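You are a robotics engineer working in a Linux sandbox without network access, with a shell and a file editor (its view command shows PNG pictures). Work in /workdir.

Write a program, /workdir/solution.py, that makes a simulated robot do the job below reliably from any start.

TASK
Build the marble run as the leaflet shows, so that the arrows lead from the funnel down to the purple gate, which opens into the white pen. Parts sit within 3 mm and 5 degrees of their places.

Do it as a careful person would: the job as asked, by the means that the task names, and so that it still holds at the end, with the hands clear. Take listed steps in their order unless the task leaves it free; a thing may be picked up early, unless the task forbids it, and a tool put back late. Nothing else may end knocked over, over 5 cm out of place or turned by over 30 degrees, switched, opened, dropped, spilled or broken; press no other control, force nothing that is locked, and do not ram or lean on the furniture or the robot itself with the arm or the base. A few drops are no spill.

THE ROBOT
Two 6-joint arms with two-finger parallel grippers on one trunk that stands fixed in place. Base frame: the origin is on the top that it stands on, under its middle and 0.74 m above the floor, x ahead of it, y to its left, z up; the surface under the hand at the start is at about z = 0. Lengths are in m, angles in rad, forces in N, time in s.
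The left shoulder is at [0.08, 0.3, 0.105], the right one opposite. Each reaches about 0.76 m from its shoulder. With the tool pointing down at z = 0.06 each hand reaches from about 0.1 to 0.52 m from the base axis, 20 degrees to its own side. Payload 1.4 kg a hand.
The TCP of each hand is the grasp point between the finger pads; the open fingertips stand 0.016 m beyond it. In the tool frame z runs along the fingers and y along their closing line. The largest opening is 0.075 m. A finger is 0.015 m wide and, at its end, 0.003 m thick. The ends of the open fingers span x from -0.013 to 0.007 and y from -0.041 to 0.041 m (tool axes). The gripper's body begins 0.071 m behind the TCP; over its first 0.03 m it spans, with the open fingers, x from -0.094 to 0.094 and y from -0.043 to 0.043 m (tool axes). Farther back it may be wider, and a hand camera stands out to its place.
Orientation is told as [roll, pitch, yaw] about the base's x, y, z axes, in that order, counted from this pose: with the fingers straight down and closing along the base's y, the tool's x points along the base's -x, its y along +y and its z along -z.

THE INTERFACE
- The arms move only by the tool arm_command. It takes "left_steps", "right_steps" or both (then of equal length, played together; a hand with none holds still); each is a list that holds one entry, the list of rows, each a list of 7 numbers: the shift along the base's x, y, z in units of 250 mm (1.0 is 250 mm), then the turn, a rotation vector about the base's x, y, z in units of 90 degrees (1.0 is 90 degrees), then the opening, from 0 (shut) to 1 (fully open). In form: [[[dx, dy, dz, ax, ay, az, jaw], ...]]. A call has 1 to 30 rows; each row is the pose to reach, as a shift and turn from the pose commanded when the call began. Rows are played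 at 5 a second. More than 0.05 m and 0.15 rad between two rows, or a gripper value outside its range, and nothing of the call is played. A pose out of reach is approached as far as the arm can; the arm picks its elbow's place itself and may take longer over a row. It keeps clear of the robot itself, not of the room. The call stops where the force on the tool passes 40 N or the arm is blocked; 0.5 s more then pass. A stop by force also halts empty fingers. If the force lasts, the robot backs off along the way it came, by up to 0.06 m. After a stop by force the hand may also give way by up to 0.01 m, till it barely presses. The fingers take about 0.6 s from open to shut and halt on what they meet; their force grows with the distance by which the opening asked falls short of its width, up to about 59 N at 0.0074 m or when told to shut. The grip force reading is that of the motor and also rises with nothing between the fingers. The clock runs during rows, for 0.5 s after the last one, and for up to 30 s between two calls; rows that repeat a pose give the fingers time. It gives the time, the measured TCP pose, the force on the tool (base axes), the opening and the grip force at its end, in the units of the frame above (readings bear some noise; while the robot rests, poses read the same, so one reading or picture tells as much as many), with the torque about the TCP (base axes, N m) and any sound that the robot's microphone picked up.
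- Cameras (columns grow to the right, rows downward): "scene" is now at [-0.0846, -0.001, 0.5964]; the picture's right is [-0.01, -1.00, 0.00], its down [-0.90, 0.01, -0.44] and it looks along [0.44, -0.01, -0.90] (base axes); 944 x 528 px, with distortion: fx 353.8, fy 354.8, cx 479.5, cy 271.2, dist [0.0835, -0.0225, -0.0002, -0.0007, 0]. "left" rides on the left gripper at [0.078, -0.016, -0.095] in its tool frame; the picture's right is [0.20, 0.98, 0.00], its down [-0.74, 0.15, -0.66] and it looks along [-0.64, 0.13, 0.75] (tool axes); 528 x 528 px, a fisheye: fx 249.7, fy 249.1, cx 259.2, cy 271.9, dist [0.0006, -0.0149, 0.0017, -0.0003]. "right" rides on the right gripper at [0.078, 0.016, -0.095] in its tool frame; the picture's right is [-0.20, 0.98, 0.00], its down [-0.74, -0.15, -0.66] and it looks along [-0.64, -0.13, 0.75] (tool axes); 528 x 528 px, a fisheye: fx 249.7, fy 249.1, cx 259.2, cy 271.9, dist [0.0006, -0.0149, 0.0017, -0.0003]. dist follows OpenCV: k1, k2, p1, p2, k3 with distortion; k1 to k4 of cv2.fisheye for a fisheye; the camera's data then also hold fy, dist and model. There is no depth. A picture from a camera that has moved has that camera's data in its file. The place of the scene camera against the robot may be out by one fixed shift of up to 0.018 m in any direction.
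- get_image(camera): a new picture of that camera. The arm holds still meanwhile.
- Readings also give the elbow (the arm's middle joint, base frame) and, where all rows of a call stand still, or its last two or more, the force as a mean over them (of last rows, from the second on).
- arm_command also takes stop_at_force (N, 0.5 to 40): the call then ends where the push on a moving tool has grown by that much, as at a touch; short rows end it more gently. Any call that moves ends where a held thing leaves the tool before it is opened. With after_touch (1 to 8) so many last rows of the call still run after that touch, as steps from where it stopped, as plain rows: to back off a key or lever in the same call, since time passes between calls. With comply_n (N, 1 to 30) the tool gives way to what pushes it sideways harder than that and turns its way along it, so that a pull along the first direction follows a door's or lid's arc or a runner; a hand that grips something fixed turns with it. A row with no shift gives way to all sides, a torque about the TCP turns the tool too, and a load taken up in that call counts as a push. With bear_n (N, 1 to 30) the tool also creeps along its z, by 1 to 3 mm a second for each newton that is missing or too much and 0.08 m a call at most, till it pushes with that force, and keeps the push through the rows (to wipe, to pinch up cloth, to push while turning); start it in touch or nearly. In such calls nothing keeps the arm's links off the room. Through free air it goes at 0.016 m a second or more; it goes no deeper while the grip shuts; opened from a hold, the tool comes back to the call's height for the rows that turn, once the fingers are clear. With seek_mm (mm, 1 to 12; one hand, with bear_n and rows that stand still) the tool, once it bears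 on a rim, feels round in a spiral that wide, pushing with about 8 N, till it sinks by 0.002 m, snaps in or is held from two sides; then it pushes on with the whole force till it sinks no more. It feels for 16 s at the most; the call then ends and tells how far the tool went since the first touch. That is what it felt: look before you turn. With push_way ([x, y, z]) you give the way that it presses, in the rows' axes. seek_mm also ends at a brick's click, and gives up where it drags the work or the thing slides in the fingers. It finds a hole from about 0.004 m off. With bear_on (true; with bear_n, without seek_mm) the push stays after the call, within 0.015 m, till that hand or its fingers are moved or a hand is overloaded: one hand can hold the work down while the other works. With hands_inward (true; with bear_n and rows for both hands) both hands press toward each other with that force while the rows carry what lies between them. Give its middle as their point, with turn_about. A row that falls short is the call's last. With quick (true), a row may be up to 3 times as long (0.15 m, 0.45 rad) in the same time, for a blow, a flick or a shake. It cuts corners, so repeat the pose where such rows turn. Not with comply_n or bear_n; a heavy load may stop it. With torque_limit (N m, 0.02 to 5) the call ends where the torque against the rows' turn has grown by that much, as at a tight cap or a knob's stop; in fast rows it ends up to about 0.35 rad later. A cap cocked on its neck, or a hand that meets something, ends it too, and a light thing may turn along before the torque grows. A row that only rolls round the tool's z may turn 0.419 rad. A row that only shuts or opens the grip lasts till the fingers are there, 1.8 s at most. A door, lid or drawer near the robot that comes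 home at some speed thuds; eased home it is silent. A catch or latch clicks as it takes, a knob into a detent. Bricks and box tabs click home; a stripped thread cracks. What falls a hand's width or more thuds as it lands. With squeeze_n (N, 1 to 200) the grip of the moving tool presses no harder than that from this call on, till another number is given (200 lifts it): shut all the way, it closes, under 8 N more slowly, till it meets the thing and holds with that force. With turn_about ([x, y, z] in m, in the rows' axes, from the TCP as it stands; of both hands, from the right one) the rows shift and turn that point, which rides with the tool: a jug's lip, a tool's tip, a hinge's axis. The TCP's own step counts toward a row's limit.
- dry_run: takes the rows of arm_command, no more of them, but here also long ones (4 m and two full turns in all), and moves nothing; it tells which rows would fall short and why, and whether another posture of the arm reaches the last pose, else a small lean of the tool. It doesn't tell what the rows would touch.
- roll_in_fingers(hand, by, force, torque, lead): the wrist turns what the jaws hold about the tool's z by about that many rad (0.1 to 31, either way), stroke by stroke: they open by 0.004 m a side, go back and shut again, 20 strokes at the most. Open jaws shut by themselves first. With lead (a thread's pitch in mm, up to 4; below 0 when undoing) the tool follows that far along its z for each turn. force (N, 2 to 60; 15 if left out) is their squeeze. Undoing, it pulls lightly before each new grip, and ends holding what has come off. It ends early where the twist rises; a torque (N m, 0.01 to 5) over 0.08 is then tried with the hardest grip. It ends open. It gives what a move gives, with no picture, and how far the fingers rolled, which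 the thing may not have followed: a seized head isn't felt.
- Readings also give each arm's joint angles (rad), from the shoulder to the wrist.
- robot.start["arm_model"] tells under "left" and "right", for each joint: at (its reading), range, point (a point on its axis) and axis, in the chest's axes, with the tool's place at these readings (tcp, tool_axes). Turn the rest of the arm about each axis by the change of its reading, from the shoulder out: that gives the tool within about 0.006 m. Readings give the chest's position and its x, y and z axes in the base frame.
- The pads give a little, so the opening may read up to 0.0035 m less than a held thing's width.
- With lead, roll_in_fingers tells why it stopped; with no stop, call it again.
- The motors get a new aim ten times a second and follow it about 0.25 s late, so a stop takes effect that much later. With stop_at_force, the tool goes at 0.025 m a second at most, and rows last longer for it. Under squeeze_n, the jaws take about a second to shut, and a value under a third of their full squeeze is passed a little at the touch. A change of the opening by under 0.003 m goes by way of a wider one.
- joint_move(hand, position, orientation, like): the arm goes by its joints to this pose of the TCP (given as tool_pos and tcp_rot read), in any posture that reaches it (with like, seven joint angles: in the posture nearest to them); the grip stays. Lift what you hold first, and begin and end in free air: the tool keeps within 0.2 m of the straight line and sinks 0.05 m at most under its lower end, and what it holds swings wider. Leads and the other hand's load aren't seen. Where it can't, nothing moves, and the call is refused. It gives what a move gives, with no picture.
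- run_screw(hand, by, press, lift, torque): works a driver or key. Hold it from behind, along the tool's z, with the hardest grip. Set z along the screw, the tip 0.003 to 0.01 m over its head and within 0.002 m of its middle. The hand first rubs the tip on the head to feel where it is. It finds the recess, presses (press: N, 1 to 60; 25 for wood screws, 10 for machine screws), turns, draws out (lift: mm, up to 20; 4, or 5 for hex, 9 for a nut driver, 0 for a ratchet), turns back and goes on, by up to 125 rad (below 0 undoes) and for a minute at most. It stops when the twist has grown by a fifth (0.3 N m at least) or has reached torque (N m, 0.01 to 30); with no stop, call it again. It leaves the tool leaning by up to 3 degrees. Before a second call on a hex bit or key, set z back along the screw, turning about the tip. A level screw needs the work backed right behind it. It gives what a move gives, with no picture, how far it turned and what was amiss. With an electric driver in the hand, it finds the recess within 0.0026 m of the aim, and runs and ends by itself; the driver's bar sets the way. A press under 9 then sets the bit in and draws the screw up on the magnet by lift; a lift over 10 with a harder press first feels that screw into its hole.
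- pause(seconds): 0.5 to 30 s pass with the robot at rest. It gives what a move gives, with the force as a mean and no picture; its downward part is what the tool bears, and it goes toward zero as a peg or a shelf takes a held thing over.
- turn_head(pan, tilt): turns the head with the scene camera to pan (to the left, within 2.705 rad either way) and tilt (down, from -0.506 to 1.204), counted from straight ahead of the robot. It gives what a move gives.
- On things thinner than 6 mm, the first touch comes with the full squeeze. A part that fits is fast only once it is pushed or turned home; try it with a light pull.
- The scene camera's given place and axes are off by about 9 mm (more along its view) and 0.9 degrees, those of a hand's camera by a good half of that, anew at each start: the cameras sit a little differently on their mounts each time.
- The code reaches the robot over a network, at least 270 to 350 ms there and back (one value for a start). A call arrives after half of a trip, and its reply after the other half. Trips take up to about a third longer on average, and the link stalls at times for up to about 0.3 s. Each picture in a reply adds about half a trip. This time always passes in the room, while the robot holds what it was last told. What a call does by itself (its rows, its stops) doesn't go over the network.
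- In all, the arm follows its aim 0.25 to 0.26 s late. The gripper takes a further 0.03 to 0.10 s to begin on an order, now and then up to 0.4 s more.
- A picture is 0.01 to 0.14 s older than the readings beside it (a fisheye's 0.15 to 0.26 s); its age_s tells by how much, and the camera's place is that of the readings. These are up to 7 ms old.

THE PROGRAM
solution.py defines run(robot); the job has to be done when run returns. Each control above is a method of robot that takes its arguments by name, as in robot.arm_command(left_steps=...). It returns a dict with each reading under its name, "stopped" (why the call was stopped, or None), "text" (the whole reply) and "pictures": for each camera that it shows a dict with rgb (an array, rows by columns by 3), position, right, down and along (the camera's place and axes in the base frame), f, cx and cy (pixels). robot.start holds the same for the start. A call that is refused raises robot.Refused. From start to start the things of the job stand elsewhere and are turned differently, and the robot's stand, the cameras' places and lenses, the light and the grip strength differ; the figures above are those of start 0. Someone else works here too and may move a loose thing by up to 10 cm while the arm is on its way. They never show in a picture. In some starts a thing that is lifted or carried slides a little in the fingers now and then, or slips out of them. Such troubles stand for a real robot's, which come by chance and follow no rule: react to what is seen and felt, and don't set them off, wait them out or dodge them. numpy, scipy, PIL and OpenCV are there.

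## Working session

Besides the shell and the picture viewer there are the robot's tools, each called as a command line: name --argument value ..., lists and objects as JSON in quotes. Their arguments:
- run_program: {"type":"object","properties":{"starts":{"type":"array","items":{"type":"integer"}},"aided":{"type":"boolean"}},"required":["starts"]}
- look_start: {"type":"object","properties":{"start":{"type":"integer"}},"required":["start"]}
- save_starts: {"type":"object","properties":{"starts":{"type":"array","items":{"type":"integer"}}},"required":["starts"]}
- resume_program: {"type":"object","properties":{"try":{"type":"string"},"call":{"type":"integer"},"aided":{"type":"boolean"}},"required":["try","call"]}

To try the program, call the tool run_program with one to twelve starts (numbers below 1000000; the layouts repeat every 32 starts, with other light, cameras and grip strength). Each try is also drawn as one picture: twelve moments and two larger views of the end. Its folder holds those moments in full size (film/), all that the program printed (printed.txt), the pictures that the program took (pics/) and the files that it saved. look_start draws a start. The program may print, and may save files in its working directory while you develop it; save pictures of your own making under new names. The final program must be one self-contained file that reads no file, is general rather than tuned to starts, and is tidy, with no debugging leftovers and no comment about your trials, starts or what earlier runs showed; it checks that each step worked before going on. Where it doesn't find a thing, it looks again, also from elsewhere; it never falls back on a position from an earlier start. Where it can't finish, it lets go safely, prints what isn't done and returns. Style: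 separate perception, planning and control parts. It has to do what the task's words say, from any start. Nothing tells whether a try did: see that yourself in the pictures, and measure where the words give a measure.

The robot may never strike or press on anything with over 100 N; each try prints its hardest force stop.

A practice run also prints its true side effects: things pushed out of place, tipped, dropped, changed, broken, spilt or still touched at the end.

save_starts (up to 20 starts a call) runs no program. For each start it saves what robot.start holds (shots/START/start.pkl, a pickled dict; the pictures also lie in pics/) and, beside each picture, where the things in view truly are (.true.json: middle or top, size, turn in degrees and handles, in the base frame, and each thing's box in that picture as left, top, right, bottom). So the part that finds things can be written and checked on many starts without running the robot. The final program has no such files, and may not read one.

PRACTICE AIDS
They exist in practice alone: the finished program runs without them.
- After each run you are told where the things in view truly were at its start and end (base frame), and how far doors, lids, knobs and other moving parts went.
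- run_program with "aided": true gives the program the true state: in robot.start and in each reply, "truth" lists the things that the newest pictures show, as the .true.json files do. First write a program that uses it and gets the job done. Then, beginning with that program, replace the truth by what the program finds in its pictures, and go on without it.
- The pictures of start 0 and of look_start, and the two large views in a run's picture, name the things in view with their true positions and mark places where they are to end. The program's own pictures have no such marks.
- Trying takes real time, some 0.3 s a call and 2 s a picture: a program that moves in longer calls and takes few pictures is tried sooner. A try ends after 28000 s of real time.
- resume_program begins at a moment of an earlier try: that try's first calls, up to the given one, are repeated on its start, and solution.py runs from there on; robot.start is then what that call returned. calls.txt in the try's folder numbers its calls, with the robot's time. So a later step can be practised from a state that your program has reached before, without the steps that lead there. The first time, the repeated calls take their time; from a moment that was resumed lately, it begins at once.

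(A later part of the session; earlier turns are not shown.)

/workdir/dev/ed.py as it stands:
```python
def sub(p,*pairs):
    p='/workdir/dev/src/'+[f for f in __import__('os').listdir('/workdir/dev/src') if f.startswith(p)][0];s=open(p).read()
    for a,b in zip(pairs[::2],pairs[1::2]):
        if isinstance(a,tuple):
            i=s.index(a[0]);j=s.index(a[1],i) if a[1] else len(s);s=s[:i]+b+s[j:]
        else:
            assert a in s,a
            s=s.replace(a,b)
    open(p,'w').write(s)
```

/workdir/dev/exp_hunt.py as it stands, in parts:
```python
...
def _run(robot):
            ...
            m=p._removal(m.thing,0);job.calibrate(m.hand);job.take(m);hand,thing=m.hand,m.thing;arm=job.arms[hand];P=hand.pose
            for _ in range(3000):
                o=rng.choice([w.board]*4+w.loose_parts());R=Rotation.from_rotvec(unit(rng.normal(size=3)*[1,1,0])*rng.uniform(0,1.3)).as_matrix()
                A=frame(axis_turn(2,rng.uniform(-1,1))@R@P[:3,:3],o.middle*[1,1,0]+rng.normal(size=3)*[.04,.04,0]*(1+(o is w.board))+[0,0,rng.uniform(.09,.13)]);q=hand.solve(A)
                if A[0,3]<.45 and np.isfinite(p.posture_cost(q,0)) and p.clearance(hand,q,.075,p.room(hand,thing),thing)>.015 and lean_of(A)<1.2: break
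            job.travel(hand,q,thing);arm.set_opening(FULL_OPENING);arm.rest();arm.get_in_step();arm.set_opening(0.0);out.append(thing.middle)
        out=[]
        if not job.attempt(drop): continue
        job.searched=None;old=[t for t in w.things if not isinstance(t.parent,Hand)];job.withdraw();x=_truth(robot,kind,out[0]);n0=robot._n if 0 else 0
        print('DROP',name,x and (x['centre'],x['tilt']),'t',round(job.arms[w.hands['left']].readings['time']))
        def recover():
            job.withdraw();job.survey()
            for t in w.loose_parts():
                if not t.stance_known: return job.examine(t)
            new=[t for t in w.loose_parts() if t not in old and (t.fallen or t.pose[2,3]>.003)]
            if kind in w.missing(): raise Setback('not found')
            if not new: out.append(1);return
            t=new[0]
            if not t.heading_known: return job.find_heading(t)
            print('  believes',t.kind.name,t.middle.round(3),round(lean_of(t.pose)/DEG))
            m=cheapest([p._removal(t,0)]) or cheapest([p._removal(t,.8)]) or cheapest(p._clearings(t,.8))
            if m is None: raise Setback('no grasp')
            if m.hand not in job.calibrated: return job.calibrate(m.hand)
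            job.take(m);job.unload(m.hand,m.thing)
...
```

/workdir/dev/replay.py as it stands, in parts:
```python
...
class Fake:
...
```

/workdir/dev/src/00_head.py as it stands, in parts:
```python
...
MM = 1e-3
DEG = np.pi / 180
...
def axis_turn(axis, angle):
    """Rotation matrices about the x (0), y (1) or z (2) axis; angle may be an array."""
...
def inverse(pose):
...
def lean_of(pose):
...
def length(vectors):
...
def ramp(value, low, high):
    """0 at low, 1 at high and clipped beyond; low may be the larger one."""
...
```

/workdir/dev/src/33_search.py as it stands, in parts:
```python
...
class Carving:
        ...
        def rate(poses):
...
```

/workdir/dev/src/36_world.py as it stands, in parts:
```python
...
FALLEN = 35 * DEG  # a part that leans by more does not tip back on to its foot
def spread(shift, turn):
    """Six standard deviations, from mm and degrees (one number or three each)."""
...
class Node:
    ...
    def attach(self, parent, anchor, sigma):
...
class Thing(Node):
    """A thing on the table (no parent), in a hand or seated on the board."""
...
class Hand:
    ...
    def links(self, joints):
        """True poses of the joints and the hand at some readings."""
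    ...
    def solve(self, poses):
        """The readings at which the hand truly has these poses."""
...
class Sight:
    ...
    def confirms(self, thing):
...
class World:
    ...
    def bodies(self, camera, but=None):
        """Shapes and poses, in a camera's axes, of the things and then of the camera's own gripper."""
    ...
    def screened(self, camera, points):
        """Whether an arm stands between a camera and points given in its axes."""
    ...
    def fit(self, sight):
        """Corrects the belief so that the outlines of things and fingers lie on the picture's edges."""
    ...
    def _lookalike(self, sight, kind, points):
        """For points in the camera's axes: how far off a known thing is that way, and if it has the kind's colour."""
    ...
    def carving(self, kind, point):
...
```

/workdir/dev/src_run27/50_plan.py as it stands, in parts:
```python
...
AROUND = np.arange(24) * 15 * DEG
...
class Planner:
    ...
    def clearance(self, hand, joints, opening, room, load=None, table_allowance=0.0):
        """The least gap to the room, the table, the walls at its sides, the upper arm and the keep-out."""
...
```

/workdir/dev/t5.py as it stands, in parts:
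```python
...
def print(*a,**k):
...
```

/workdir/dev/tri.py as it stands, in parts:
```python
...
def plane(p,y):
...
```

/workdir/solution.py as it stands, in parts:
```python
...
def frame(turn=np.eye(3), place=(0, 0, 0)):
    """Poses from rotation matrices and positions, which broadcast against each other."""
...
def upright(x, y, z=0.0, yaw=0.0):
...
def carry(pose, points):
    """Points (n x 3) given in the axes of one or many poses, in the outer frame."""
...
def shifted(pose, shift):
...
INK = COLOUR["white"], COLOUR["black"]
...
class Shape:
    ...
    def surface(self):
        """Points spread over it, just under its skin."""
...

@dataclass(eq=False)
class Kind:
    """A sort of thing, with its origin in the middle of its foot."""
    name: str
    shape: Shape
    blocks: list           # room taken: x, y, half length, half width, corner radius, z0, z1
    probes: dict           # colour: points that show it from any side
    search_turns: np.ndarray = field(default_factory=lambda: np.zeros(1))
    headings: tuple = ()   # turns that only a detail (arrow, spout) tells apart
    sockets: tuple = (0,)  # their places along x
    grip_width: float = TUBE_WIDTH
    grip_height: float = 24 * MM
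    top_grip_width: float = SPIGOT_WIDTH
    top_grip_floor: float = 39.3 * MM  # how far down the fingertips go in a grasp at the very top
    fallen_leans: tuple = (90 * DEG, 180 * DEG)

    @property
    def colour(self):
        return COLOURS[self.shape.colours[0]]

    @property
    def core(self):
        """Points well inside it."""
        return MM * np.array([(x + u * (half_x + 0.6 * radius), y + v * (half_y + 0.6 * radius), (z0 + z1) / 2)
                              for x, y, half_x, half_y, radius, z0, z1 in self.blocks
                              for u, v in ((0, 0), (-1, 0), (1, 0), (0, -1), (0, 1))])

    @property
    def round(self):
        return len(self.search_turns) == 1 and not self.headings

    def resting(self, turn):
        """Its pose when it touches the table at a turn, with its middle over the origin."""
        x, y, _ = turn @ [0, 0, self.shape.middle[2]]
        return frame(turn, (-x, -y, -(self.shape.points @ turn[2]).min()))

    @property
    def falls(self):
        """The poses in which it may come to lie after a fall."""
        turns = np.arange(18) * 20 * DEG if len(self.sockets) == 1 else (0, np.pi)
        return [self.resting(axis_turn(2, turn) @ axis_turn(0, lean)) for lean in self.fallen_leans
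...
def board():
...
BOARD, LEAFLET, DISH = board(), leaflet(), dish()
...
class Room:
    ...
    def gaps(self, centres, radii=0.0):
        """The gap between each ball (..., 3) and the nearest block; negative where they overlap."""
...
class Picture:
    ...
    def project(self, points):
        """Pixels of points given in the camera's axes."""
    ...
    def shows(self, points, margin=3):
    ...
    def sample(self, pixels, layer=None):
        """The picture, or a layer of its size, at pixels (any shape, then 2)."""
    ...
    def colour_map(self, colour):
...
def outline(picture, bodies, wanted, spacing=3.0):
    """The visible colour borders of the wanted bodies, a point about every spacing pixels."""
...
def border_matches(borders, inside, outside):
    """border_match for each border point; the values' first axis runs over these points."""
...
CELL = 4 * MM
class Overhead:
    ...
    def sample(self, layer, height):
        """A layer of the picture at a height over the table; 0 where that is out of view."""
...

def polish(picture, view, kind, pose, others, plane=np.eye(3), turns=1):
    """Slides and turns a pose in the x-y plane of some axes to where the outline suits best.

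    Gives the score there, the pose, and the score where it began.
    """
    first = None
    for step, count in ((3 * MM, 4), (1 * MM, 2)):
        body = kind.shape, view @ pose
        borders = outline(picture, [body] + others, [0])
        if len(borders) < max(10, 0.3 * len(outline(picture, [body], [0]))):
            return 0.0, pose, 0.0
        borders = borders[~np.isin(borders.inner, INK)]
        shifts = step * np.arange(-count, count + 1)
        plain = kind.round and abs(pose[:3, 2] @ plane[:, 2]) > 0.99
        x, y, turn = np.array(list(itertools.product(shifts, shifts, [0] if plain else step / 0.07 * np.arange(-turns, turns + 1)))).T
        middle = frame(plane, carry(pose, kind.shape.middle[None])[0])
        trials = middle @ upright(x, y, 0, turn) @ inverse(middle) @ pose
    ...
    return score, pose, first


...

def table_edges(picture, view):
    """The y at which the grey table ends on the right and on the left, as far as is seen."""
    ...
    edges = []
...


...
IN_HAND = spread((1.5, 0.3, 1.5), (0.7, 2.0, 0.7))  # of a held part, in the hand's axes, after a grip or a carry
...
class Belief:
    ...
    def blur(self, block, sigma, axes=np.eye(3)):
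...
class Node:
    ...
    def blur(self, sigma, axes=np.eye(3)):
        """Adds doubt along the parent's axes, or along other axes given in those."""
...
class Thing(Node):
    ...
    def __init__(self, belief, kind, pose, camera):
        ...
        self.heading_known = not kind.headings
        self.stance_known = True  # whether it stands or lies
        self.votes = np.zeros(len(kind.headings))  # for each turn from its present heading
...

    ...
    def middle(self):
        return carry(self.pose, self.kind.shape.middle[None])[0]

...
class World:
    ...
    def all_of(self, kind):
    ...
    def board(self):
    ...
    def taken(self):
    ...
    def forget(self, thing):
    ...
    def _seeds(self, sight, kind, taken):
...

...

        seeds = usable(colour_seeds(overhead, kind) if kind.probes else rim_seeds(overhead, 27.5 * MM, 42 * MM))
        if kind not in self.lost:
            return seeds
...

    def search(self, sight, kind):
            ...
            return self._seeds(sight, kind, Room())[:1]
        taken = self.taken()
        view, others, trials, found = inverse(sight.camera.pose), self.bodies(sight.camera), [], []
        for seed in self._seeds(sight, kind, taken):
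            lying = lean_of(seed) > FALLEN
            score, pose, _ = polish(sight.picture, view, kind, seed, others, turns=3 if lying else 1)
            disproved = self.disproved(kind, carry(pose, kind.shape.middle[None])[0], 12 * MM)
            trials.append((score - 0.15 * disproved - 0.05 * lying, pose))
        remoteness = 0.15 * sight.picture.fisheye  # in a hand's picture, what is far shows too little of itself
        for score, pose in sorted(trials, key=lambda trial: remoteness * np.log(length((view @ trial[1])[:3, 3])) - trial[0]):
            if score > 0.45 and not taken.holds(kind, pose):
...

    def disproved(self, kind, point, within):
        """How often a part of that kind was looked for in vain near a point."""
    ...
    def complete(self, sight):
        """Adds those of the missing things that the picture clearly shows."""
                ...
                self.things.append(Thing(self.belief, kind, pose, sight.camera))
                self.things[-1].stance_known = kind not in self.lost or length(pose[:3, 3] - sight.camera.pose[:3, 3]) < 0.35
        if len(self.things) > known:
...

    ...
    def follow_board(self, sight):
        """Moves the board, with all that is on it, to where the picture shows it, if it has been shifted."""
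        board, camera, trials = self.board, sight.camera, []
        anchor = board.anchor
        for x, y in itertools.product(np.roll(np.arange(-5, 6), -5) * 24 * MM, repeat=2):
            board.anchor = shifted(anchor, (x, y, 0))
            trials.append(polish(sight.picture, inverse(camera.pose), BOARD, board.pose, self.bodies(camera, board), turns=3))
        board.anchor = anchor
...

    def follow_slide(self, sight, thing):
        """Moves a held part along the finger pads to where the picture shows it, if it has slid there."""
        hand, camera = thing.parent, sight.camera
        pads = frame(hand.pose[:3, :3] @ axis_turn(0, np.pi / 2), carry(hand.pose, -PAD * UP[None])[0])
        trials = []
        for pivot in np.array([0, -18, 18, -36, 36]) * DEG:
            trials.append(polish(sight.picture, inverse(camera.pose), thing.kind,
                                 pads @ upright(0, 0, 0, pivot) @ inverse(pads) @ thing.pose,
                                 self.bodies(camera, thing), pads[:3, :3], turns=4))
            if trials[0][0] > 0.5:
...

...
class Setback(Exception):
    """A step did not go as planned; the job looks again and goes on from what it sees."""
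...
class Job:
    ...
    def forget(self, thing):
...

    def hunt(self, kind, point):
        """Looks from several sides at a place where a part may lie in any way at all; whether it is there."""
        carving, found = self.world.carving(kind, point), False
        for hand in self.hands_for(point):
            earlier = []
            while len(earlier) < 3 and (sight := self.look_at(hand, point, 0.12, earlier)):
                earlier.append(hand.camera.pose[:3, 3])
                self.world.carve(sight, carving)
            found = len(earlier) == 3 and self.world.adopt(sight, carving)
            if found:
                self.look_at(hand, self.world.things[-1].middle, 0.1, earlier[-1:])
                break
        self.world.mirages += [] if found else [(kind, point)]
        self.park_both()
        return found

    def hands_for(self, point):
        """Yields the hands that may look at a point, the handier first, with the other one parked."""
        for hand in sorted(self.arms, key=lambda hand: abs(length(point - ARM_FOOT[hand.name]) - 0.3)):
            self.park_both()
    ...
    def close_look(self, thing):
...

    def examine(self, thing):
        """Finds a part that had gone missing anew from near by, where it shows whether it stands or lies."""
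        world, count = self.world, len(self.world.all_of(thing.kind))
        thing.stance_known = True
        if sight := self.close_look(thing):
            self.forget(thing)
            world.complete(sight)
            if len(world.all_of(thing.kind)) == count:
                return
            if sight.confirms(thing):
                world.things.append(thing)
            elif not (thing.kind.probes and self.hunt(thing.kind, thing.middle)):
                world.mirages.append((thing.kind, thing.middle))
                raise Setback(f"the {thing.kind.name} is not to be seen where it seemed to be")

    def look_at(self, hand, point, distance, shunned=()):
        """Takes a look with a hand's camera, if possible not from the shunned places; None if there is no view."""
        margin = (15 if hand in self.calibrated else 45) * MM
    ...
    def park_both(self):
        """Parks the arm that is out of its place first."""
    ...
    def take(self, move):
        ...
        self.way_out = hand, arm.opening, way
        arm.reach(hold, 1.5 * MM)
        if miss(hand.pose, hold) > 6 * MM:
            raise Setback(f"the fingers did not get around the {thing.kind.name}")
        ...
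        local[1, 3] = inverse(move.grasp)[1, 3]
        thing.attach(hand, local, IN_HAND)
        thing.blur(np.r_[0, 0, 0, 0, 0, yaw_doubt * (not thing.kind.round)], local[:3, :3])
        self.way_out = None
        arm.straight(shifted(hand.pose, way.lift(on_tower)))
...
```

run_program --starts '[31,1,2]' --aided true

```text
start 31: the program ran to its end; ended at 1054 s after 478 calls; force stops 0; side effects: none; picture: runs/027_start31/film.png
truly, at the start (base frame, m): marble run board middle [0.366, 0.033, 0.016], turned -95.0 degrees; purple gate middle [0.439, -0.317, 0.025], turned 95.0 degrees; blue chute middle [0.283, -0.427, 0.025], turned -6.0 degrees; green chute middle [0.409, 0.328, 0.025], turned 86.0 degrees; yellow chute middle [0.529, -0.383, 0.025], turned -98.0 degrees; red chute middle [0.159, 0.514, 0.025], turned 60.0 degrees; tower tube middle [0.126, 0.062, 0.025], turned -9.0 degrees; tower tube middle [0.525, 0.331, 0.025], turned 109.0 degrees; tower tube middle [0.173, 0.306, 0.025], turned -27.0 degrees; tower tube middle [0.384, 0.558, 0.025], turned 97.0 degrees; tower tube middle [0.429, -0.432, 0.025], turned 3.0 degrees; tower tube middle [0.196, -0.048, 0.025], turned 99.0 degrees; marble funnel middle [0.259, -0.201, 0.021], turned -80.0 degrees; tower roof middle [0.205, 0.221, 0.021], turned 91.0 degrees; tower roof middle [0.364, -0.218, 0.021], turned -162.0 degrees; marble middle [0.629, -0.28, 0.012], turned -90.0 degrees
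truly, at the end (base frame, m): marble run board middle [0.366, 0.033, 0.016], turned -95.0 degrees; purple gate middle [0.268, -0.189, 0.025], turned -178.0 degrees; blue chute middle [0.242, -0.283, 0.025], turned -10.0 degrees; green chute middle [0.16, 0.528, 0.025], turned -120.0 degrees; yellow chute middle [0.259, -0.075, 0.022], turned 116.0 degrees; red chute middle [0.277, -0.476, 0.025], turned -30.0 degrees; tower tube middle [0.158, 0.084, 0.025], turned 17.0 degrees; tower tube middle [0.526, 0.331, 0.025], turned 108.0 degrees; tower tube middle [0.173, 0.306, 0.025], turned -27.0 degrees; tower tube middle [0.384, 0.558, 0.025], turned 97.0 degrees; tower tube middle [0.429, -0.432, 0.025], turned 3.0 degrees; tower tube middle [0.188, -0.046, 0.025], turned 94.0 degrees; marble funnel middle [0.118, -0.113, 0.021], turned -11.0 degrees; tower roof middle [0.205, 0.221, 0.021], turned 91.0 degrees; tower roof middle [0.359, 0.247, 0.021], turned -144.0 degrees
DROP blue chute ([0.241, -0.282, 0.025], 0) t 9
  ok []
DROP red chute ([0.415, 0.323, 0.043], 90) t 124
  hunt red chute [0.435 0.351 0.019] True
  believes red chute [0.417 0.324 0.043] 90
Setback: no free way for the right arm.
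Setback: no free way for the right arm.
Setback: no free way for the right arm.
Setback: no free way for the right arm.
Setback: no free way for the right arm.
  FAILED [(' chute', [0.414, 0.32, 0.069], 89)]
DROP funnel ([0.357, 0.015, 0.047], 77) t 261
  believes funnel [0.36  0.013 0.045] 79
  ok []
DROP green chute ([0.388, 0.096, 0.046], 0) t 410
  believes green chute [0.39  0.097 0.045] 0
  ok []
DROP yellow chute ([0.25, -0.242, 0.043], 12) t 473
  hunt yellow chute [ 0.262 -0.251  0.024] True
  believes yellow chute [ 0.25  -0.243  0.032] 167
Setback: the yellow chute is not in the fingers as it should be.
Setback: the yellow chute is not to be seen where it was.
The tube is no longer where it was.
  hunt yellow chute [ 0.29  -0.156  0.02 ] True
  believes yellow chute [ 0.265 -0.091  0.029] 70
Setback: the fingers did not close on the yellow chute.
  believes yellow chute [ 0.265 -0.091  0.029] 70
Setback: the yellow chute is not to be seen where it was.
  FAILED [(' chute', [0.262, -0.089, 0.022], 90)]
DROP gate ([0.494, -0.344, 0.025], 90) t 765
  believes gate [ 0.495 -0.343  0.025] 90
  ok [(' chute', [0.259, -0.075, 0.022], 90)]
DROP tube ([0.365, -0.038, 0.046], 0) t 926
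  believes tube [ 0.368 -0.037  0.045] 1
  ok [(' chute', [0.259, -0.075, 0.022], 90)]
DROP roof ([0.391, 0.081, 0.042], 0) t 926
  believes roof [0.393 0.082 0.04 ] 1
Setback: the parts are only being moved about.
  ok [(' chute', [0.259, -0.075, 0.022], 90)]
cpu 128

start 1: the program ran to its end; ended at 1182 s after 529 calls; force stops 0; side effects: none; picture: runs/027_start1/film.png
truly, at the start (base frame, m): marble run board middle [0.353, 0.3, 0.016], turned -86.0 degrees; purple gate middle [0.178, 0.181, 0.025], turned 38.0 degrees; blue chute middle [0.406, 0.054, 0.025], turned 92.0 degrees; green chute middle [0.528, 0.584, 0.025], turned 14.0 degrees; yellow chute middle [0.136, -0.115, 0.025], turned -59.0 degrees; red chute middle [0.37, 0.588, 0.025], turned 85.0 degrees; tower tube middle [0.294, 0.655, 0.025], turned -21.0 degrees; tower tube middle [0.248, 0.807, 0.025], turned 8.0 degrees; tower tube middle [0.197, 0.543, 0.025], turned -1.0 degrees; tower tube middle [0.078, 0.506, 0.025], turned 99.0 degrees; tower tube middle [0.283, 0.107, 0.025], turned -177.0 degrees; tower tube middle [0.497, -0.223, 0.025], turned -60.0 degrees; marble funnel middle [0.064, 0.146, 0.021], turned 149.0 degrees; tower roof middle [0.42, 0.721, 0.021], turned -174.0 degrees; tower roof middle [0.569, 0.012, 0.021], turned -34.0 degrees; marble run leaflet middle [0.61, 0.3, 0.133], turned -93.0 degrees
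truly, at the end (base frame, m): marble run board middle [0.353, 0.3, 0.016], turned -86.0 degrees; purple gate middle [0.318, -0.149, 0.025], turned 167.0 degrees; blue chute middle [0.376, -0.123, 0.025], turned 138.0 degrees; green chute middle [0.528, 0.584, 0.025], turned 14.0 degrees; yellow chute middle [0.227, 0.189, 0.022], turned -43.0 degrees; red chute middle [0.119, 0.127, 0.025], turned -180.0 degrees; tower tube middle [0.358, 0.569, 0.025], turned 36.0 degrees; tower tube middle [0.198, 0.01, 0.025], turned -127.0 degrees; tower tube middle [0.197, 0.543, 0.025], turned -1.0 degrees; tower tube middle [0.284, 0.096, 0.025], turned -177.0 degrees; tower tube middle [0.497, -0.223, 0.025], turned -60.0 degrees; marble funnel middle [0.493, 0.381, 0.021], turned -94.0 degrees; tower roof middle [0.368, 0.066, 0.015], turned 45.0 degrees; tower roof middle [0.119, 0.269, 0.015], turned -120.0 degrees
DROP funnel ([0.493, 0.381, 0.021], 0) t 112
  ok []
DROP gate ([0.349, 0.148, 0.025], 90) t 176
  believes gate [0.355 0.149 0.025] 90
  believes gate [0.35  0.148 0.025] 90
  ok []
DROP yellow chute ([0.227, 0.189, 0.022], 90) t 342
The tube is no longer where it was.
  believes yellow chute [0.236 0.198 0.022] 92
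Setback: the fingers did not close on the yellow chute.
  believes yellow chute [0.236 0.199 0.022] 92
Setback: the fingers did not close on the yellow chute.
  believes yellow chute [0.236 0.199 0.021] 92
Setback: the fingers did not close on the yellow chute.
  believes yellow chute [0.236 0.199 0.021] 92
Setback: the fingers did not close on the yellow chute.
  FAILED [(' chute', [0.227, 0.189, 0.022], 90)]
DROP red chute ([0.272, 0.588, 0.022], 90) t 535
  believes red chute [0.273 0.587 0.022] 91
  believes red chute [0.12  0.008 0.022] 90
  ok [(' chute', [0.227, 0.189, 0.022], 90)]
DROP tube ([0.427, 0.334, 0.046], 0) t 679
  believes tube [0.429 0.333 0.044] 1
  ok [(' chute', [0.227, 0.189, 0.022], 90)]
DROP blue chute ([0.376, -0.123, 0.025], 0) t 771
  ok [(' chute', [0.227, 0.189, 0.022], 90)]
DROP roof ([0.119, 0.269, 0.015], 127) t 771
  believes roof [0.121 0.27  0.015] 128
Setback: the fingers did not close on the yellow chute.
  believes roof [0.12  0.27  0.015] 128
Setback: the fingers did not close on the yellow chute.
  believes roof [0.12  0.27  0.015] 128
Setback: the fingers did not close on the yellow chute.
  believes roof [0.12  0.27  0.015] 128
Setback: the yellow chute is not to be seen where it was.
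  FAILED [(' chute', [0.227, 0.189, 0.022], 90), ('r roof', [0.119, 0.269, 0.015], 127)]
DROP roof ([0.226, 0.767, 0.015], 127) t 965
  believes roof [0.227 0.766 0.015] 127
  believes roof [0.227 0.766 0.015] 127
Setback: the roof is not to be seen where it was.
  believes roof [0.222 0.751 0.014] 128
Setback: the roof is not to be seen where it was.
  believes roof [ 0.205 -0.129  0.016] 125
Setback: the roof is not to be seen where it was.
  believes roof [ 0.4   -0.013  0.015] 128
Setback: the parts are only being moved about.
  FAILED [(' chute', [0.227, 0.189, 0.022], 90), ('r roof', [0.368, 0.066, 0.015], 127), ('r roof', [0.119, 0.269, 0.015], 127)]
cpu 99

start 2: the program ran to its end; ended at 829 s after 365 calls; force stops 0; side effects: none; picture: runs/027_start2/film.png
truly, at the start (base frame, m): marble run board middle [0.245, 0.018, 0.016], turned 17.0 degrees; purple gate middle [0.238, -0.493, 0.025], turned 70.0 degrees; blue chute middle [0.352, -0.286, 0.025], turned 102.0 degrees; green chute middle [0.433, -0.003, 0.025], turned -91.0 degrees; yellow chute middle [0.451, -0.223, 0.025], turned -104.0 degrees; red chute middle [0.359, 0.265, 0.025], turned 85.0 degrees; tower tube middle [0.177, 0.238, 0.025], turned -118.0 degrees; tower tube middle [0.5, 0.355, 0.025], turned -145.0 degrees; tower tube middle [0.275, 0.193, 0.025], turned -20.0 degrees; tower tube middle [0.555, 0.209, 0.025], turned 91.0 degrees; tower tube middle [0.533, -0.397, 0.025], turned 152.0 degrees; tower tube middle [0.431, -0.423, 0.025], turned 162.0 degrees; marble funnel middle [0.478, -0.541, 0.021], turned -161.0 degrees; tower roof middle [0.251, 0.325, 0.021], turned 160.0 degrees; tower roof middle [0.238, -0.271, 0.021], turned -38.0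 degrees; marble middle [0.629, -0.38, 0.012], turned -90.0 degrees
truly, at the end (base frame, m): marble run board middle [0.245, 0.018, 0.016], turned 17.0 degrees; purple gate middle [0.321, -0.185, 0.025], turned -57.0 degrees; blue chute middle [0.278, -0.403, 0.025], turned -179.0 degrees; green chute middle [0.399, -0.526, 0.025], turned 180.0 degrees; yellow chute middle [0.161, -0.567, 0.025], turned 90.0 degrees; red chute middle [0.341, 0.265, 0.025], turned 110.0 degrees; tower tube middle [0.177, 0.238, 0.025], turned -118.0 degrees; tower tube middle [0.5, 0.355, 0.025], turned -145.0 degrees; tower tube middle [0.356, -0.222, 0.025], turned 7.0 degrees; tower tube middle [0.555, 0.209, 0.025], turned 91.0 degrees; tower tube middle [0.533, -0.397, 0.025], turned 152.0 degrees; tower tube middle [0.436, -0.423, 0.025], turned 164.0 degrees; marble funnel middle [0.321, -0.443, 0.025], turned 144.0 degrees; tower roof middle [0.251, 0.325, 0.021], turned 160.0 degrees; tower roof middle [0.162, 0.473, 0.021], turned -1.0 degrees
DROP blue chute ([0.382, -0.382, 0.022], 90) t 10
  believes blue chute [ 0.384 -0.38   0.021] 89
  ok []
DROP gate ([0.393, -0.461, 0.025], 90) t 10
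  believes gate [ 0.396 -0.46   0.024] 90
  ok []
DROP roof ([0.229, 0.09, 0.042], 0) t 10
  believes roof [0.231 0.093 0.04 ] 1
  ok []
DROP funnel ([0.321, -0.443, 0.025], 11) t 335
Setback: the funnel is not to be seen where it seemed to be.
Setback: the funnel is not to be seen where it seemed to be.
Setback: the funnel is not to be seen where it seemed to be.
Setback: the funnel is not to be seen where it seemed to be.
  FAILED [('funnel', [0.321, -0.443, 0.025], 11)]
DROP yellow chute ([0.376, -0.229, 0.022], 90) t 485
  believes yellow chute [ 0.376 -0.227  0.022] 89
  ok [('funnel', [0.321, -0.443, 0.025], 11)]
DROP red chute ([0.341, 0.265, 0.025], 0) t 640
  ok [('funnel', [0.321, -0.443, 0.025], 11)]
DROP green chute ([0.25, -0.034, 0.051], 0) t 656
  believes green chute [ 0.25  -0.031  0.051] 0
  ok [('funnel', [0.321, -0.443, 0.025], 11)]
DROP tube ([0.356, -0.222, 0.025], 0) t 812
  ok [('funnel', [0.321, -0.443, 0.025], 11)]
cpu 97
```

```bash
cd /workdir/dev; cat > t19.py <<'E'
from replay import *
exec(open('/workdir/dev/exp_hunt.py').read())
r=Fake(sys.argv[1]);rt=Planner.route
def rt2(self,hand,goal,opening,load=None):
    p=rt(self,hand,goal,opening,load)
    if p is None:
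        room=self.room(hand,load);ends=np.array([hand.joints,goal]);print(r.i,'NOROUTE',ends,self.clearance(hand,ends,opening,room,load)/MM,hand.links(ends)[:,-1,:3,3],lean_of(hand.links(ends)[:,-1])/DEG)
        pickle.dump(([(t.kind.name,t.pose,t.parent is hand) for t in self.world.things],hand.name,hand.joints,goal,opening,self.world.table_y),open('/tmp/noroute.pkl','wb'))
        raise End
    return p
Planner.route=rt2
try: _run(r)
except End: pass
E
python3 t19.py 27_31
```

```text
DROP blue chute ([0.241, -0.282, 0.025], 0) t 9
  ok []
DROP red chute ([0.415, 0.323, 0.043], 90) t 124
  hunt red chute [0.43 0.35 0.02] True
  believes red chute [0.42 0.32 0.04] 90
87 NOROUTE [[ 1.16  0.99 -0.81 -1.04 -0.    0.73]
 [-2.06  0.02  0.72 -0.27  0.75 -0.89]] [26.24 13.72] [[ 0.35  0.28  0.07]
 [ 0.13 -0.49  0.11]] [47.14 50.85]
```

```bash
cd /workdir/dev; python3 - <<'E'
from ed import sub
sub('20','''    fallen_leans: tuple = (90 * DEG, 180 * DEG)
''','''    fallen_leans: tuple = (90 * DEG, 180 * DEG)
    righting_lean: float = 27 * DEG  # let go at this lean, it surely tips back on to its foot
''',
'''    def resting(self, turn):''','''    def lies(self, pose):
        return lean_of(pose) > self.righting_lean + 10 * DEG

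    def resting(self, turn):''',
'fallen_leans=(90 * DEG, 126 * DEG))','fallen_leans=(126 * DEG,), righting_lean=45 * DEG)')
sub('36','FALLEN = 35 * DEG  # a part that leans by more does not tip back on to its foot\n','',
'return lean_of(self.pose) > FALLEN','return self.kind.lies(self.pose)',
'lying = lean_of(seed) > FALLEN','lying = kind.lies(seed)',
('    def carving(self','    def follow_board'),'''    def record(self, sight, kind):
        """A sight as a clue to a part that is not among the known things."""
        def blind(points):
            depth, alike = self._lookalike(sight, kind, points)
            return alike | (depth < length(points)) | self.screened(sight.camera, points)

        return Clue(sight.picture, inverse(sight.camera.pose), self.bodies(sight.camera), blind)

    def adopt(self, sight, kind, pose):
        """Adds a part at a pose that may be any at all, if the picture bears it out."""
        thing = Thing(self.belief, kind, pose, sight.camera)
        thing.attach(None, pose, spread(2, 3))
        self.things.append(thing)
        if not self.fit(sight).confirms(thing):
            self.things.pop()
        return thing in self.things

''')
sub('50',"RELEASE_LEANS = np.array([0, 25, 90, 112, 135]) * DEG","LYING_LEANS = np.array([90, 112, 135]) * DEG",
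'''        slant = lean_of(grasps.poses)
        awkward = ramp(slant, 45 * DEG, 70 * DEG) + self.STILL_FALLEN_COST * np.digitize(slant, (75 * DEG, 145 * DEG))
        fallen = (lean_of(poses) > FALLEN)[:, None, None, None]
''','''        slant = lean_of(grasps.poses) - thing.kind.righting_lean
        awkward = ramp(slant, 20 * DEG, 50 * DEG) + self.STILL_FALLEN_COST * np.digitize(slant, (50 * DEG, 120 * DEG))
        fallen = thing.kind.lies(poses)[:, None, None, None]
''',
"for lean in self.RELEASE_LEANS]","for lean in leans]",
'''        rolls = axis_turn(2, AROUND if len(kind.sockets) == 1 else (0, np.pi))
''','''        rolls = axis_turn(2, AROUND if len(kind.sockets) == 1 else (0, np.pi))
        leans = (0, 0.6 * kind.righting_lean, kind.righting_lean, *self.LYING_LEANS)
''',
'''            costs = spot_costs[:, None] + self.rate(hand, goals @ grasp, width, False, room, 0.5)[0]
''','''            costs = spot_costs[:, None] + self.rate(hand, goals @ grasp, width, False, room, 0.5)[0]
            costs += 0.4 * np.nan_to_num(length(hand.solve(goals @ grasp) - hand.joints))
''',
"if lean_of(goals[0]) > FALLEN:","if kind.lies(goals[0]):")
E
grep -n "FALLEN\b" src/*.py
```

```text
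(no output)
```

```bash
cd /workdir/dev; python3 - <<'E'
from ed import sub
sub('36',('    def record(self','    def follow_board'),'''    def note(self, sight, quarry):
        """Passes a sight on to the search for a part that is not among the known things."""
        def blind(points):
            depth, alike = self._lookalike(sight, quarry.kind, points)
            return alike | (depth < length(points)) | self.screened(sight.camera, points)

        quarry.add(View(sight.picture, inverse(sight.camera.pose), self.bodies(sight.camera)), blind)

    def adopt(self, sight, kind, pose):
        """Adds a part at a pose that may be any at all, if the picture bears it out."""
        thing = Thing(self.belief, kind, pose, sight.camera)
        thing.blur(spread(1.5, 2.0))
        self.things.append(thing)
        if not self.fit(sight).confirms(thing):
            self.things.pop()
        return thing in self.things

    def view(self, sight, but=None):
        return View(sight.picture, inverse(sight.camera.pose), self.bodies(sight.camera, but))

''',
'quarry.add(View(sight.picture, inverse(sight.camera.pose), self.bodies(sight.camera)), blind)','quarry.add(self.view(sight), blind)',
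'''        taken = self.taken()
        view, others, trials, found = inverse(sight.camera.pose), self.bodies(sight.camera), [], []
''','''        taken, view, trials, found = self.taken(), self.view(sight), [], []
''',
'polish(sight.picture, view, kind, seed, others, turns=3 if lying else 1)','view.polish(kind, seed, turns=3 if lying else 1)',
'length((view @ trial[1])[:3, 3])','length((view.base @ trial[1])[:3, 3])',
'''        board, camera, trials = self.board, sight.camera, []
        anchor = board.anchor
''','''        board, trials = self.board, []
        anchor = board.anchor
''',
'polish(sight.picture, inverse(camera.pose), BOARD, board.pose, self.bodies(camera, board), turns=3)','self.view(sight, board).polish(BOARD, board.pose, turns=3)',
'''        hand, camera = thing.parent, sight.camera
        pads =''','''        hand, view = thing.parent, self.view(sight, thing)
        pads =''',
'''polish(sight.picture, inverse(camera.pose), thing.kind,
                                 pads @ upright(0, 0, 0, pivot) @ inverse(pads) @ thing.pose,
                                 self.bodies(camera, thing), pads[:3, :3], turns=4))''',
'''view.polish(thing.kind, pads @ upright(0, 0, 0, pivot) @ inverse(pads) @ thing.pose, pads[:3, :3], turns=4))''')
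sub('33',('def polish(','def table_edges('),'''@dataclass
class View:
    """A picture, with the base frame and the known bodies in its camera's axes."""
    picture: Picture
    base: np.ndarray
    bodies: list

    def scores(self, kind, pose, trials, blur):
        """How well a kind's outline suits at trial poses near a pose, give or take blur; None if it is hidden."""
        picture, body = self.picture, (kind.shape, self.base @ pose)
        borders = outline(picture, [body] + self.bodies, [0])
        if len(borders) < max(10, 0.3 * len(outline(picture, [body], [0]))):
            return None
        borders = borders[~np.isin(borders.inner, INK)]
        pixels = picture.project(np.swapaxes(carry(self.base @ trials, borders.point), 0, 1))
        side = max(1.3, blur * picture.focal[0] / length(body[1][:3, 3])) * borders.normal[:, None]
        inside, outside = picture.sample(pixels - side), picture.sample(pixels + side)
        contrast = ramp(length(inside - outside) / (length(inside + outside) + 0.05), 0.005, 0.05)
        return (border_matches(borders, inside, outside) * contrast).mean(0)

    def polish(self, kind, pose, plane=np.eye(3), turns=1):
        """Slides and turns a pose in the x-y plane of some axes to where the outline suits best.

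        Gives the score there, the pose, and the score where it began.
        """
        first = None
        for step, count in ((3 * MM, 4), (1 * MM, 2)):
            shifts, plain = step * np.arange(-count, count + 1), kind.round and abs(pose[:3, 2] @ plane[:, 2]) > 0.99
            x, y, turn = np.array(list(itertools.product(shifts, shifts, [0] if plain else step / 0.07 * np.arange(-turns, turns + 1)))).T
            middle = frame(plane, kind.middle(pose))
            trials = middle @ upright(x, y, 0, turn) @ inverse(middle) @ pose
            scores = self.scores(kind, pose, trials, 0.6 * step)
            if scores is None:
                return 0.0, pose, 0.0
            first = scores[len(scores) // 2] if first is None else first
            score, pose = scores.max(), trials[scores.argmax()]
        return score, pose, first


class Quarry:
    """What pictures from several sides tell of a part that may lie near a point in any way at all."""
    UNSEEN = 0.8  # the worth of a cell that a picture tells nothing of

    def __init__(self, kind, point, taken):
        reach = kind.shape.reach + 50 * MM
        low = np.maximum(point - reach, [-np.inf, -np.inf, 0])
        self.kind, self.point, self.views = kind, point, []
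        self.cells = np.stack(np.meshgrid(*map(np.arange, low, point + reach, [CELL] * 3), indexing="ij"), -1)
        self.fill = 1.0 * (taken.gaps(self.cells) > -CELL)
        self.random = np.random.default_rng(0)

    def add(self, view, blind):
        """Carves away the cells that do not show the part's colour, but for those that blind marks."""
        picture, left = view.picture, self.fill > 0.1
        points = carry(view.base, self.cells[left])
        layer = cv2.morphologyEx(picture.colour_map(self.kind.colour), cv2.MORPH_CLOSE, np.ones((7, 7)))
        self.fill[left] *= np.where(~picture.shows(points) | blind(points), self.UNSEEN,
                                    ramp(picture.sample(picture.project(points), layer), 0.0, 0.6))
        self.views.append(view)

    def _moved(self, poses, steps):
        """Poses moved by steps: a shift, then a turn about the part's middle as the travel of its ends."""
        middle, turns = frame(place=self.kind.shape.middle), Rotation.from_rotvec(steps[:, 3:] / self.kind.shape.reach)
        return poses @ middle @ frame(turns.as_matrix(), steps[:, :3]) @ inverse(middle)

    def _carved(self):
        """Poses at which the part lies well within the cells that are left."""
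        fill, skin = ndimage.gaussian_filter(self.fill, 0.7), self.kind.shape.surface()

        def rate(poses):
            places = (carry(poses, skin) - self.cells[0, 0, 0]) / CELL
            return ndimage.map_coordinates(fill, np.moveaxis(places, -1, 0), order=1).mean(-1)

        thick = ndimage.gaussian_filter(self.fill, 2.0)
        labels = ndimage.label(thick >= 0.45 * thick.max())[0]
        middle = self.cells[labels == labels.flat[thick.argmax()]].mean(0)
        poses = frame(Rotation.random(3000, random_state=0).as_matrix(), middle) @ frame(place=-self.kind.shape.middle)
        poses = poses[np.argsort(-rate(poses))[:200:5]]
        for size in np.geomspace(8 * MM, MM, 14):
            trials = self._moved(poses[:, None], np.r_[np.zeros((1, 6)), self.random.normal(0, size, (50, 6))])
            poses = trials[np.arange(len(poses)), rate(trials).argmax(1)]
        return list(poses)

    def _settle(self, pose, size):
        """One round of moving a pose every way toward where its outline suits all pictures; gives score and pose."""
        steps = self.random.normal(0, size, (150, 6))
        trials = self._moved(pose, steps)
        scores = [view.scores(self.kind, pose, trials, size) for view in self.views]
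        scores = np.mean([np.full(len(steps), 0.3) if score is None else score for score in scores], 0)
        best = np.argsort(-scores)[:8]
        return scores[best].mean(), self._moved(pose, steps[best].mean(0, keepdims=True))[0]

    def locate(self):
        """The part's pose, or None."""
        kind = self.kind
        rests = [shifted(rest, self.point - kind.middle(rest)) for rest in (np.eye(4), *kind.falls)]
        poses = self._carved() if kind.probes else [self.views[0].polish(kind, rest)[1] for rest in rests]
        for size, kept in ((3, 20), (3, 12), (2.2, 8), (1.6, 5), (1.2, 3), (0.8, 2), (0.6, 1), (0.4, 1)):
            trials = sorted((self._settle(pose, size * MM) for pose in poses), key=lambda trial: -trial[0])[:kept]
            poses = [pose for _, pose in trials]
        return poses[0] if trials[0][0] > 0.4 else None


''')
sub('20','''    def lies(self''','''    def middle(self, pose):
        return carry(pose, self.shape.middle[None])[0]

    def lies(self''')
sub('36','return carry(self.pose, self.kind.shape.middle[None])[0]','return self.kind.middle(self.pose)',
'self.disproved(kind, carry(pose, kind.shape.middle[None])[0], 12 * MM)','self.disproved(kind, kind.middle(pose), 12 * MM)')
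sub('70',('    def hunt(self','    def hands_for'),'''    def hunt(self, kind, point):
        """Looks from several sides at a place where a part may lie in any way at all; whether it is there."""
        world, found = self.world, False
        quarry = Quarry(kind, point, world.taken())
        for hand in self.hands_for(point):
            earlier = []
            while len(earlier) < 3 and (sight := self.look_at(hand, point, 0.11, earlier)):
                earlier.append(hand.camera.pose[:3, 3])
                world.note(sight, quarry)
            pose = quarry.locate() if len(earlier) == 3 else None
            found = pose is not None and world.adopt(sight, kind, pose)
            if found:
                self.look_at(hand, kind.middle(pose), 0.09, earlier[-1:])
                break
        world.mirages += [] if found else [(kind, point)]
        self.park_both()
        return found

''',
('    def examine(self','    def look_at('),'''    def examine(self, thing):
        """Finds a part anew from near by, after a mishap that may have left it lying or leaning."""
        world, kind, point = self.world, thing.kind, thing.middle
        thing.stance_known = True
        if sight := self.close_look(thing):
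            self.forget(thing)
            known = list(world.things)
            world.complete(sight)
            for anew in [anew for anew in world.all_of(kind) if anew not in known]:
                if anew.pose[2, 3] < MM and sight.support[anew] > 0.75:
                    return
                point = anew.middle
                self.forget(anew)
            if not self.hunt(kind, point):
                raise Setback(f"the {kind.name} is not to be seen where it seemed to be")

''',
'''        arm.reach(hold, 1.5 * MM)
''','''        thing.stance_known = False
        arm.reach(hold, 1.5 * MM)
''',
'''        thing.attach(hand, local, IN_HAND)
''','''        thing.attach(hand, local, IN_HAND)
        thing.stance_known = True
''')
sub('36','kind not in self.lost or length(pose[:3, 3] - sight.camera.pose[:3, 3]) < 0.35','kind not in self.lost',
'self.stance_known = True  # whether it stands or lies','self.stance_known = True  # whether it stands, leans or lies')
sub('70','''                if anew.pose[2, 3] < MM and sight.support[anew] > 0.75:
                    return
''','''                anew.stance_known = anew.pose[2, 3] < MM and sight.support[anew] > 0.75
                if anew.stance_known:
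                    return
''')
E
grep -n "polish(" src/*.py
cat >> exp_hunt.py <<'E'
_loc=Quarry.locate;_nq=[0]
def _l2(self):
    _nq[0]+=1;t=_tm.process_time();P=_loc(self)
    print('  located',_nq[0],None if P is None else (self.kind.middle(P).round(3).tolist(),round(lean_of(P)/DEG)),round(_tm.process_time()-t));return P
Quarry.locate=_l2
import time as _tm
E
sed -i 's/job.searched=None;old=/job.searched=None;job.detours=0;old=/; s/new=\[t for t in w.loose_parts() if t not in old and (t.fallen or t.pose\[2,3\]>.003)\]/new=[t for t in w.loose_parts() if t not in old and t.kind is kind and (t.fallen or t.pose[2,3]>.002)]/' exp_hunt.py
cat src/*.py exp_hunt.py hook.py > ../solution.py; rm -rf src_run28; cp -r src src_run28; python3 -m pyflakes ../solution.py 2>&1 | head
```

```text
src/33_search.py:95:    def polish(self, kind, pose, plane=np.eye(3), turns=1):
src/33_search.py:171:        poses = self._carved() if kind.probes else [self.views[0].polish(kind, rest)[1] for rest in rests]
src/36_world.py:369:            score, pose, _ = view.polish(kind, seed, turns=3 if lying else 1)
src/36_world.py:441:            trials.append(self.view(sight, board).polish(BOARD, board.pose, turns=3))
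src/36_world.py:454:            trials.append(view.polish(thing.kind, pads @ upright(0, 0, 0, pivot) @ inverse(pads) @ thing.pose, pads[:3, :3], turns=4))
python3.13: No module named pyflakes
```

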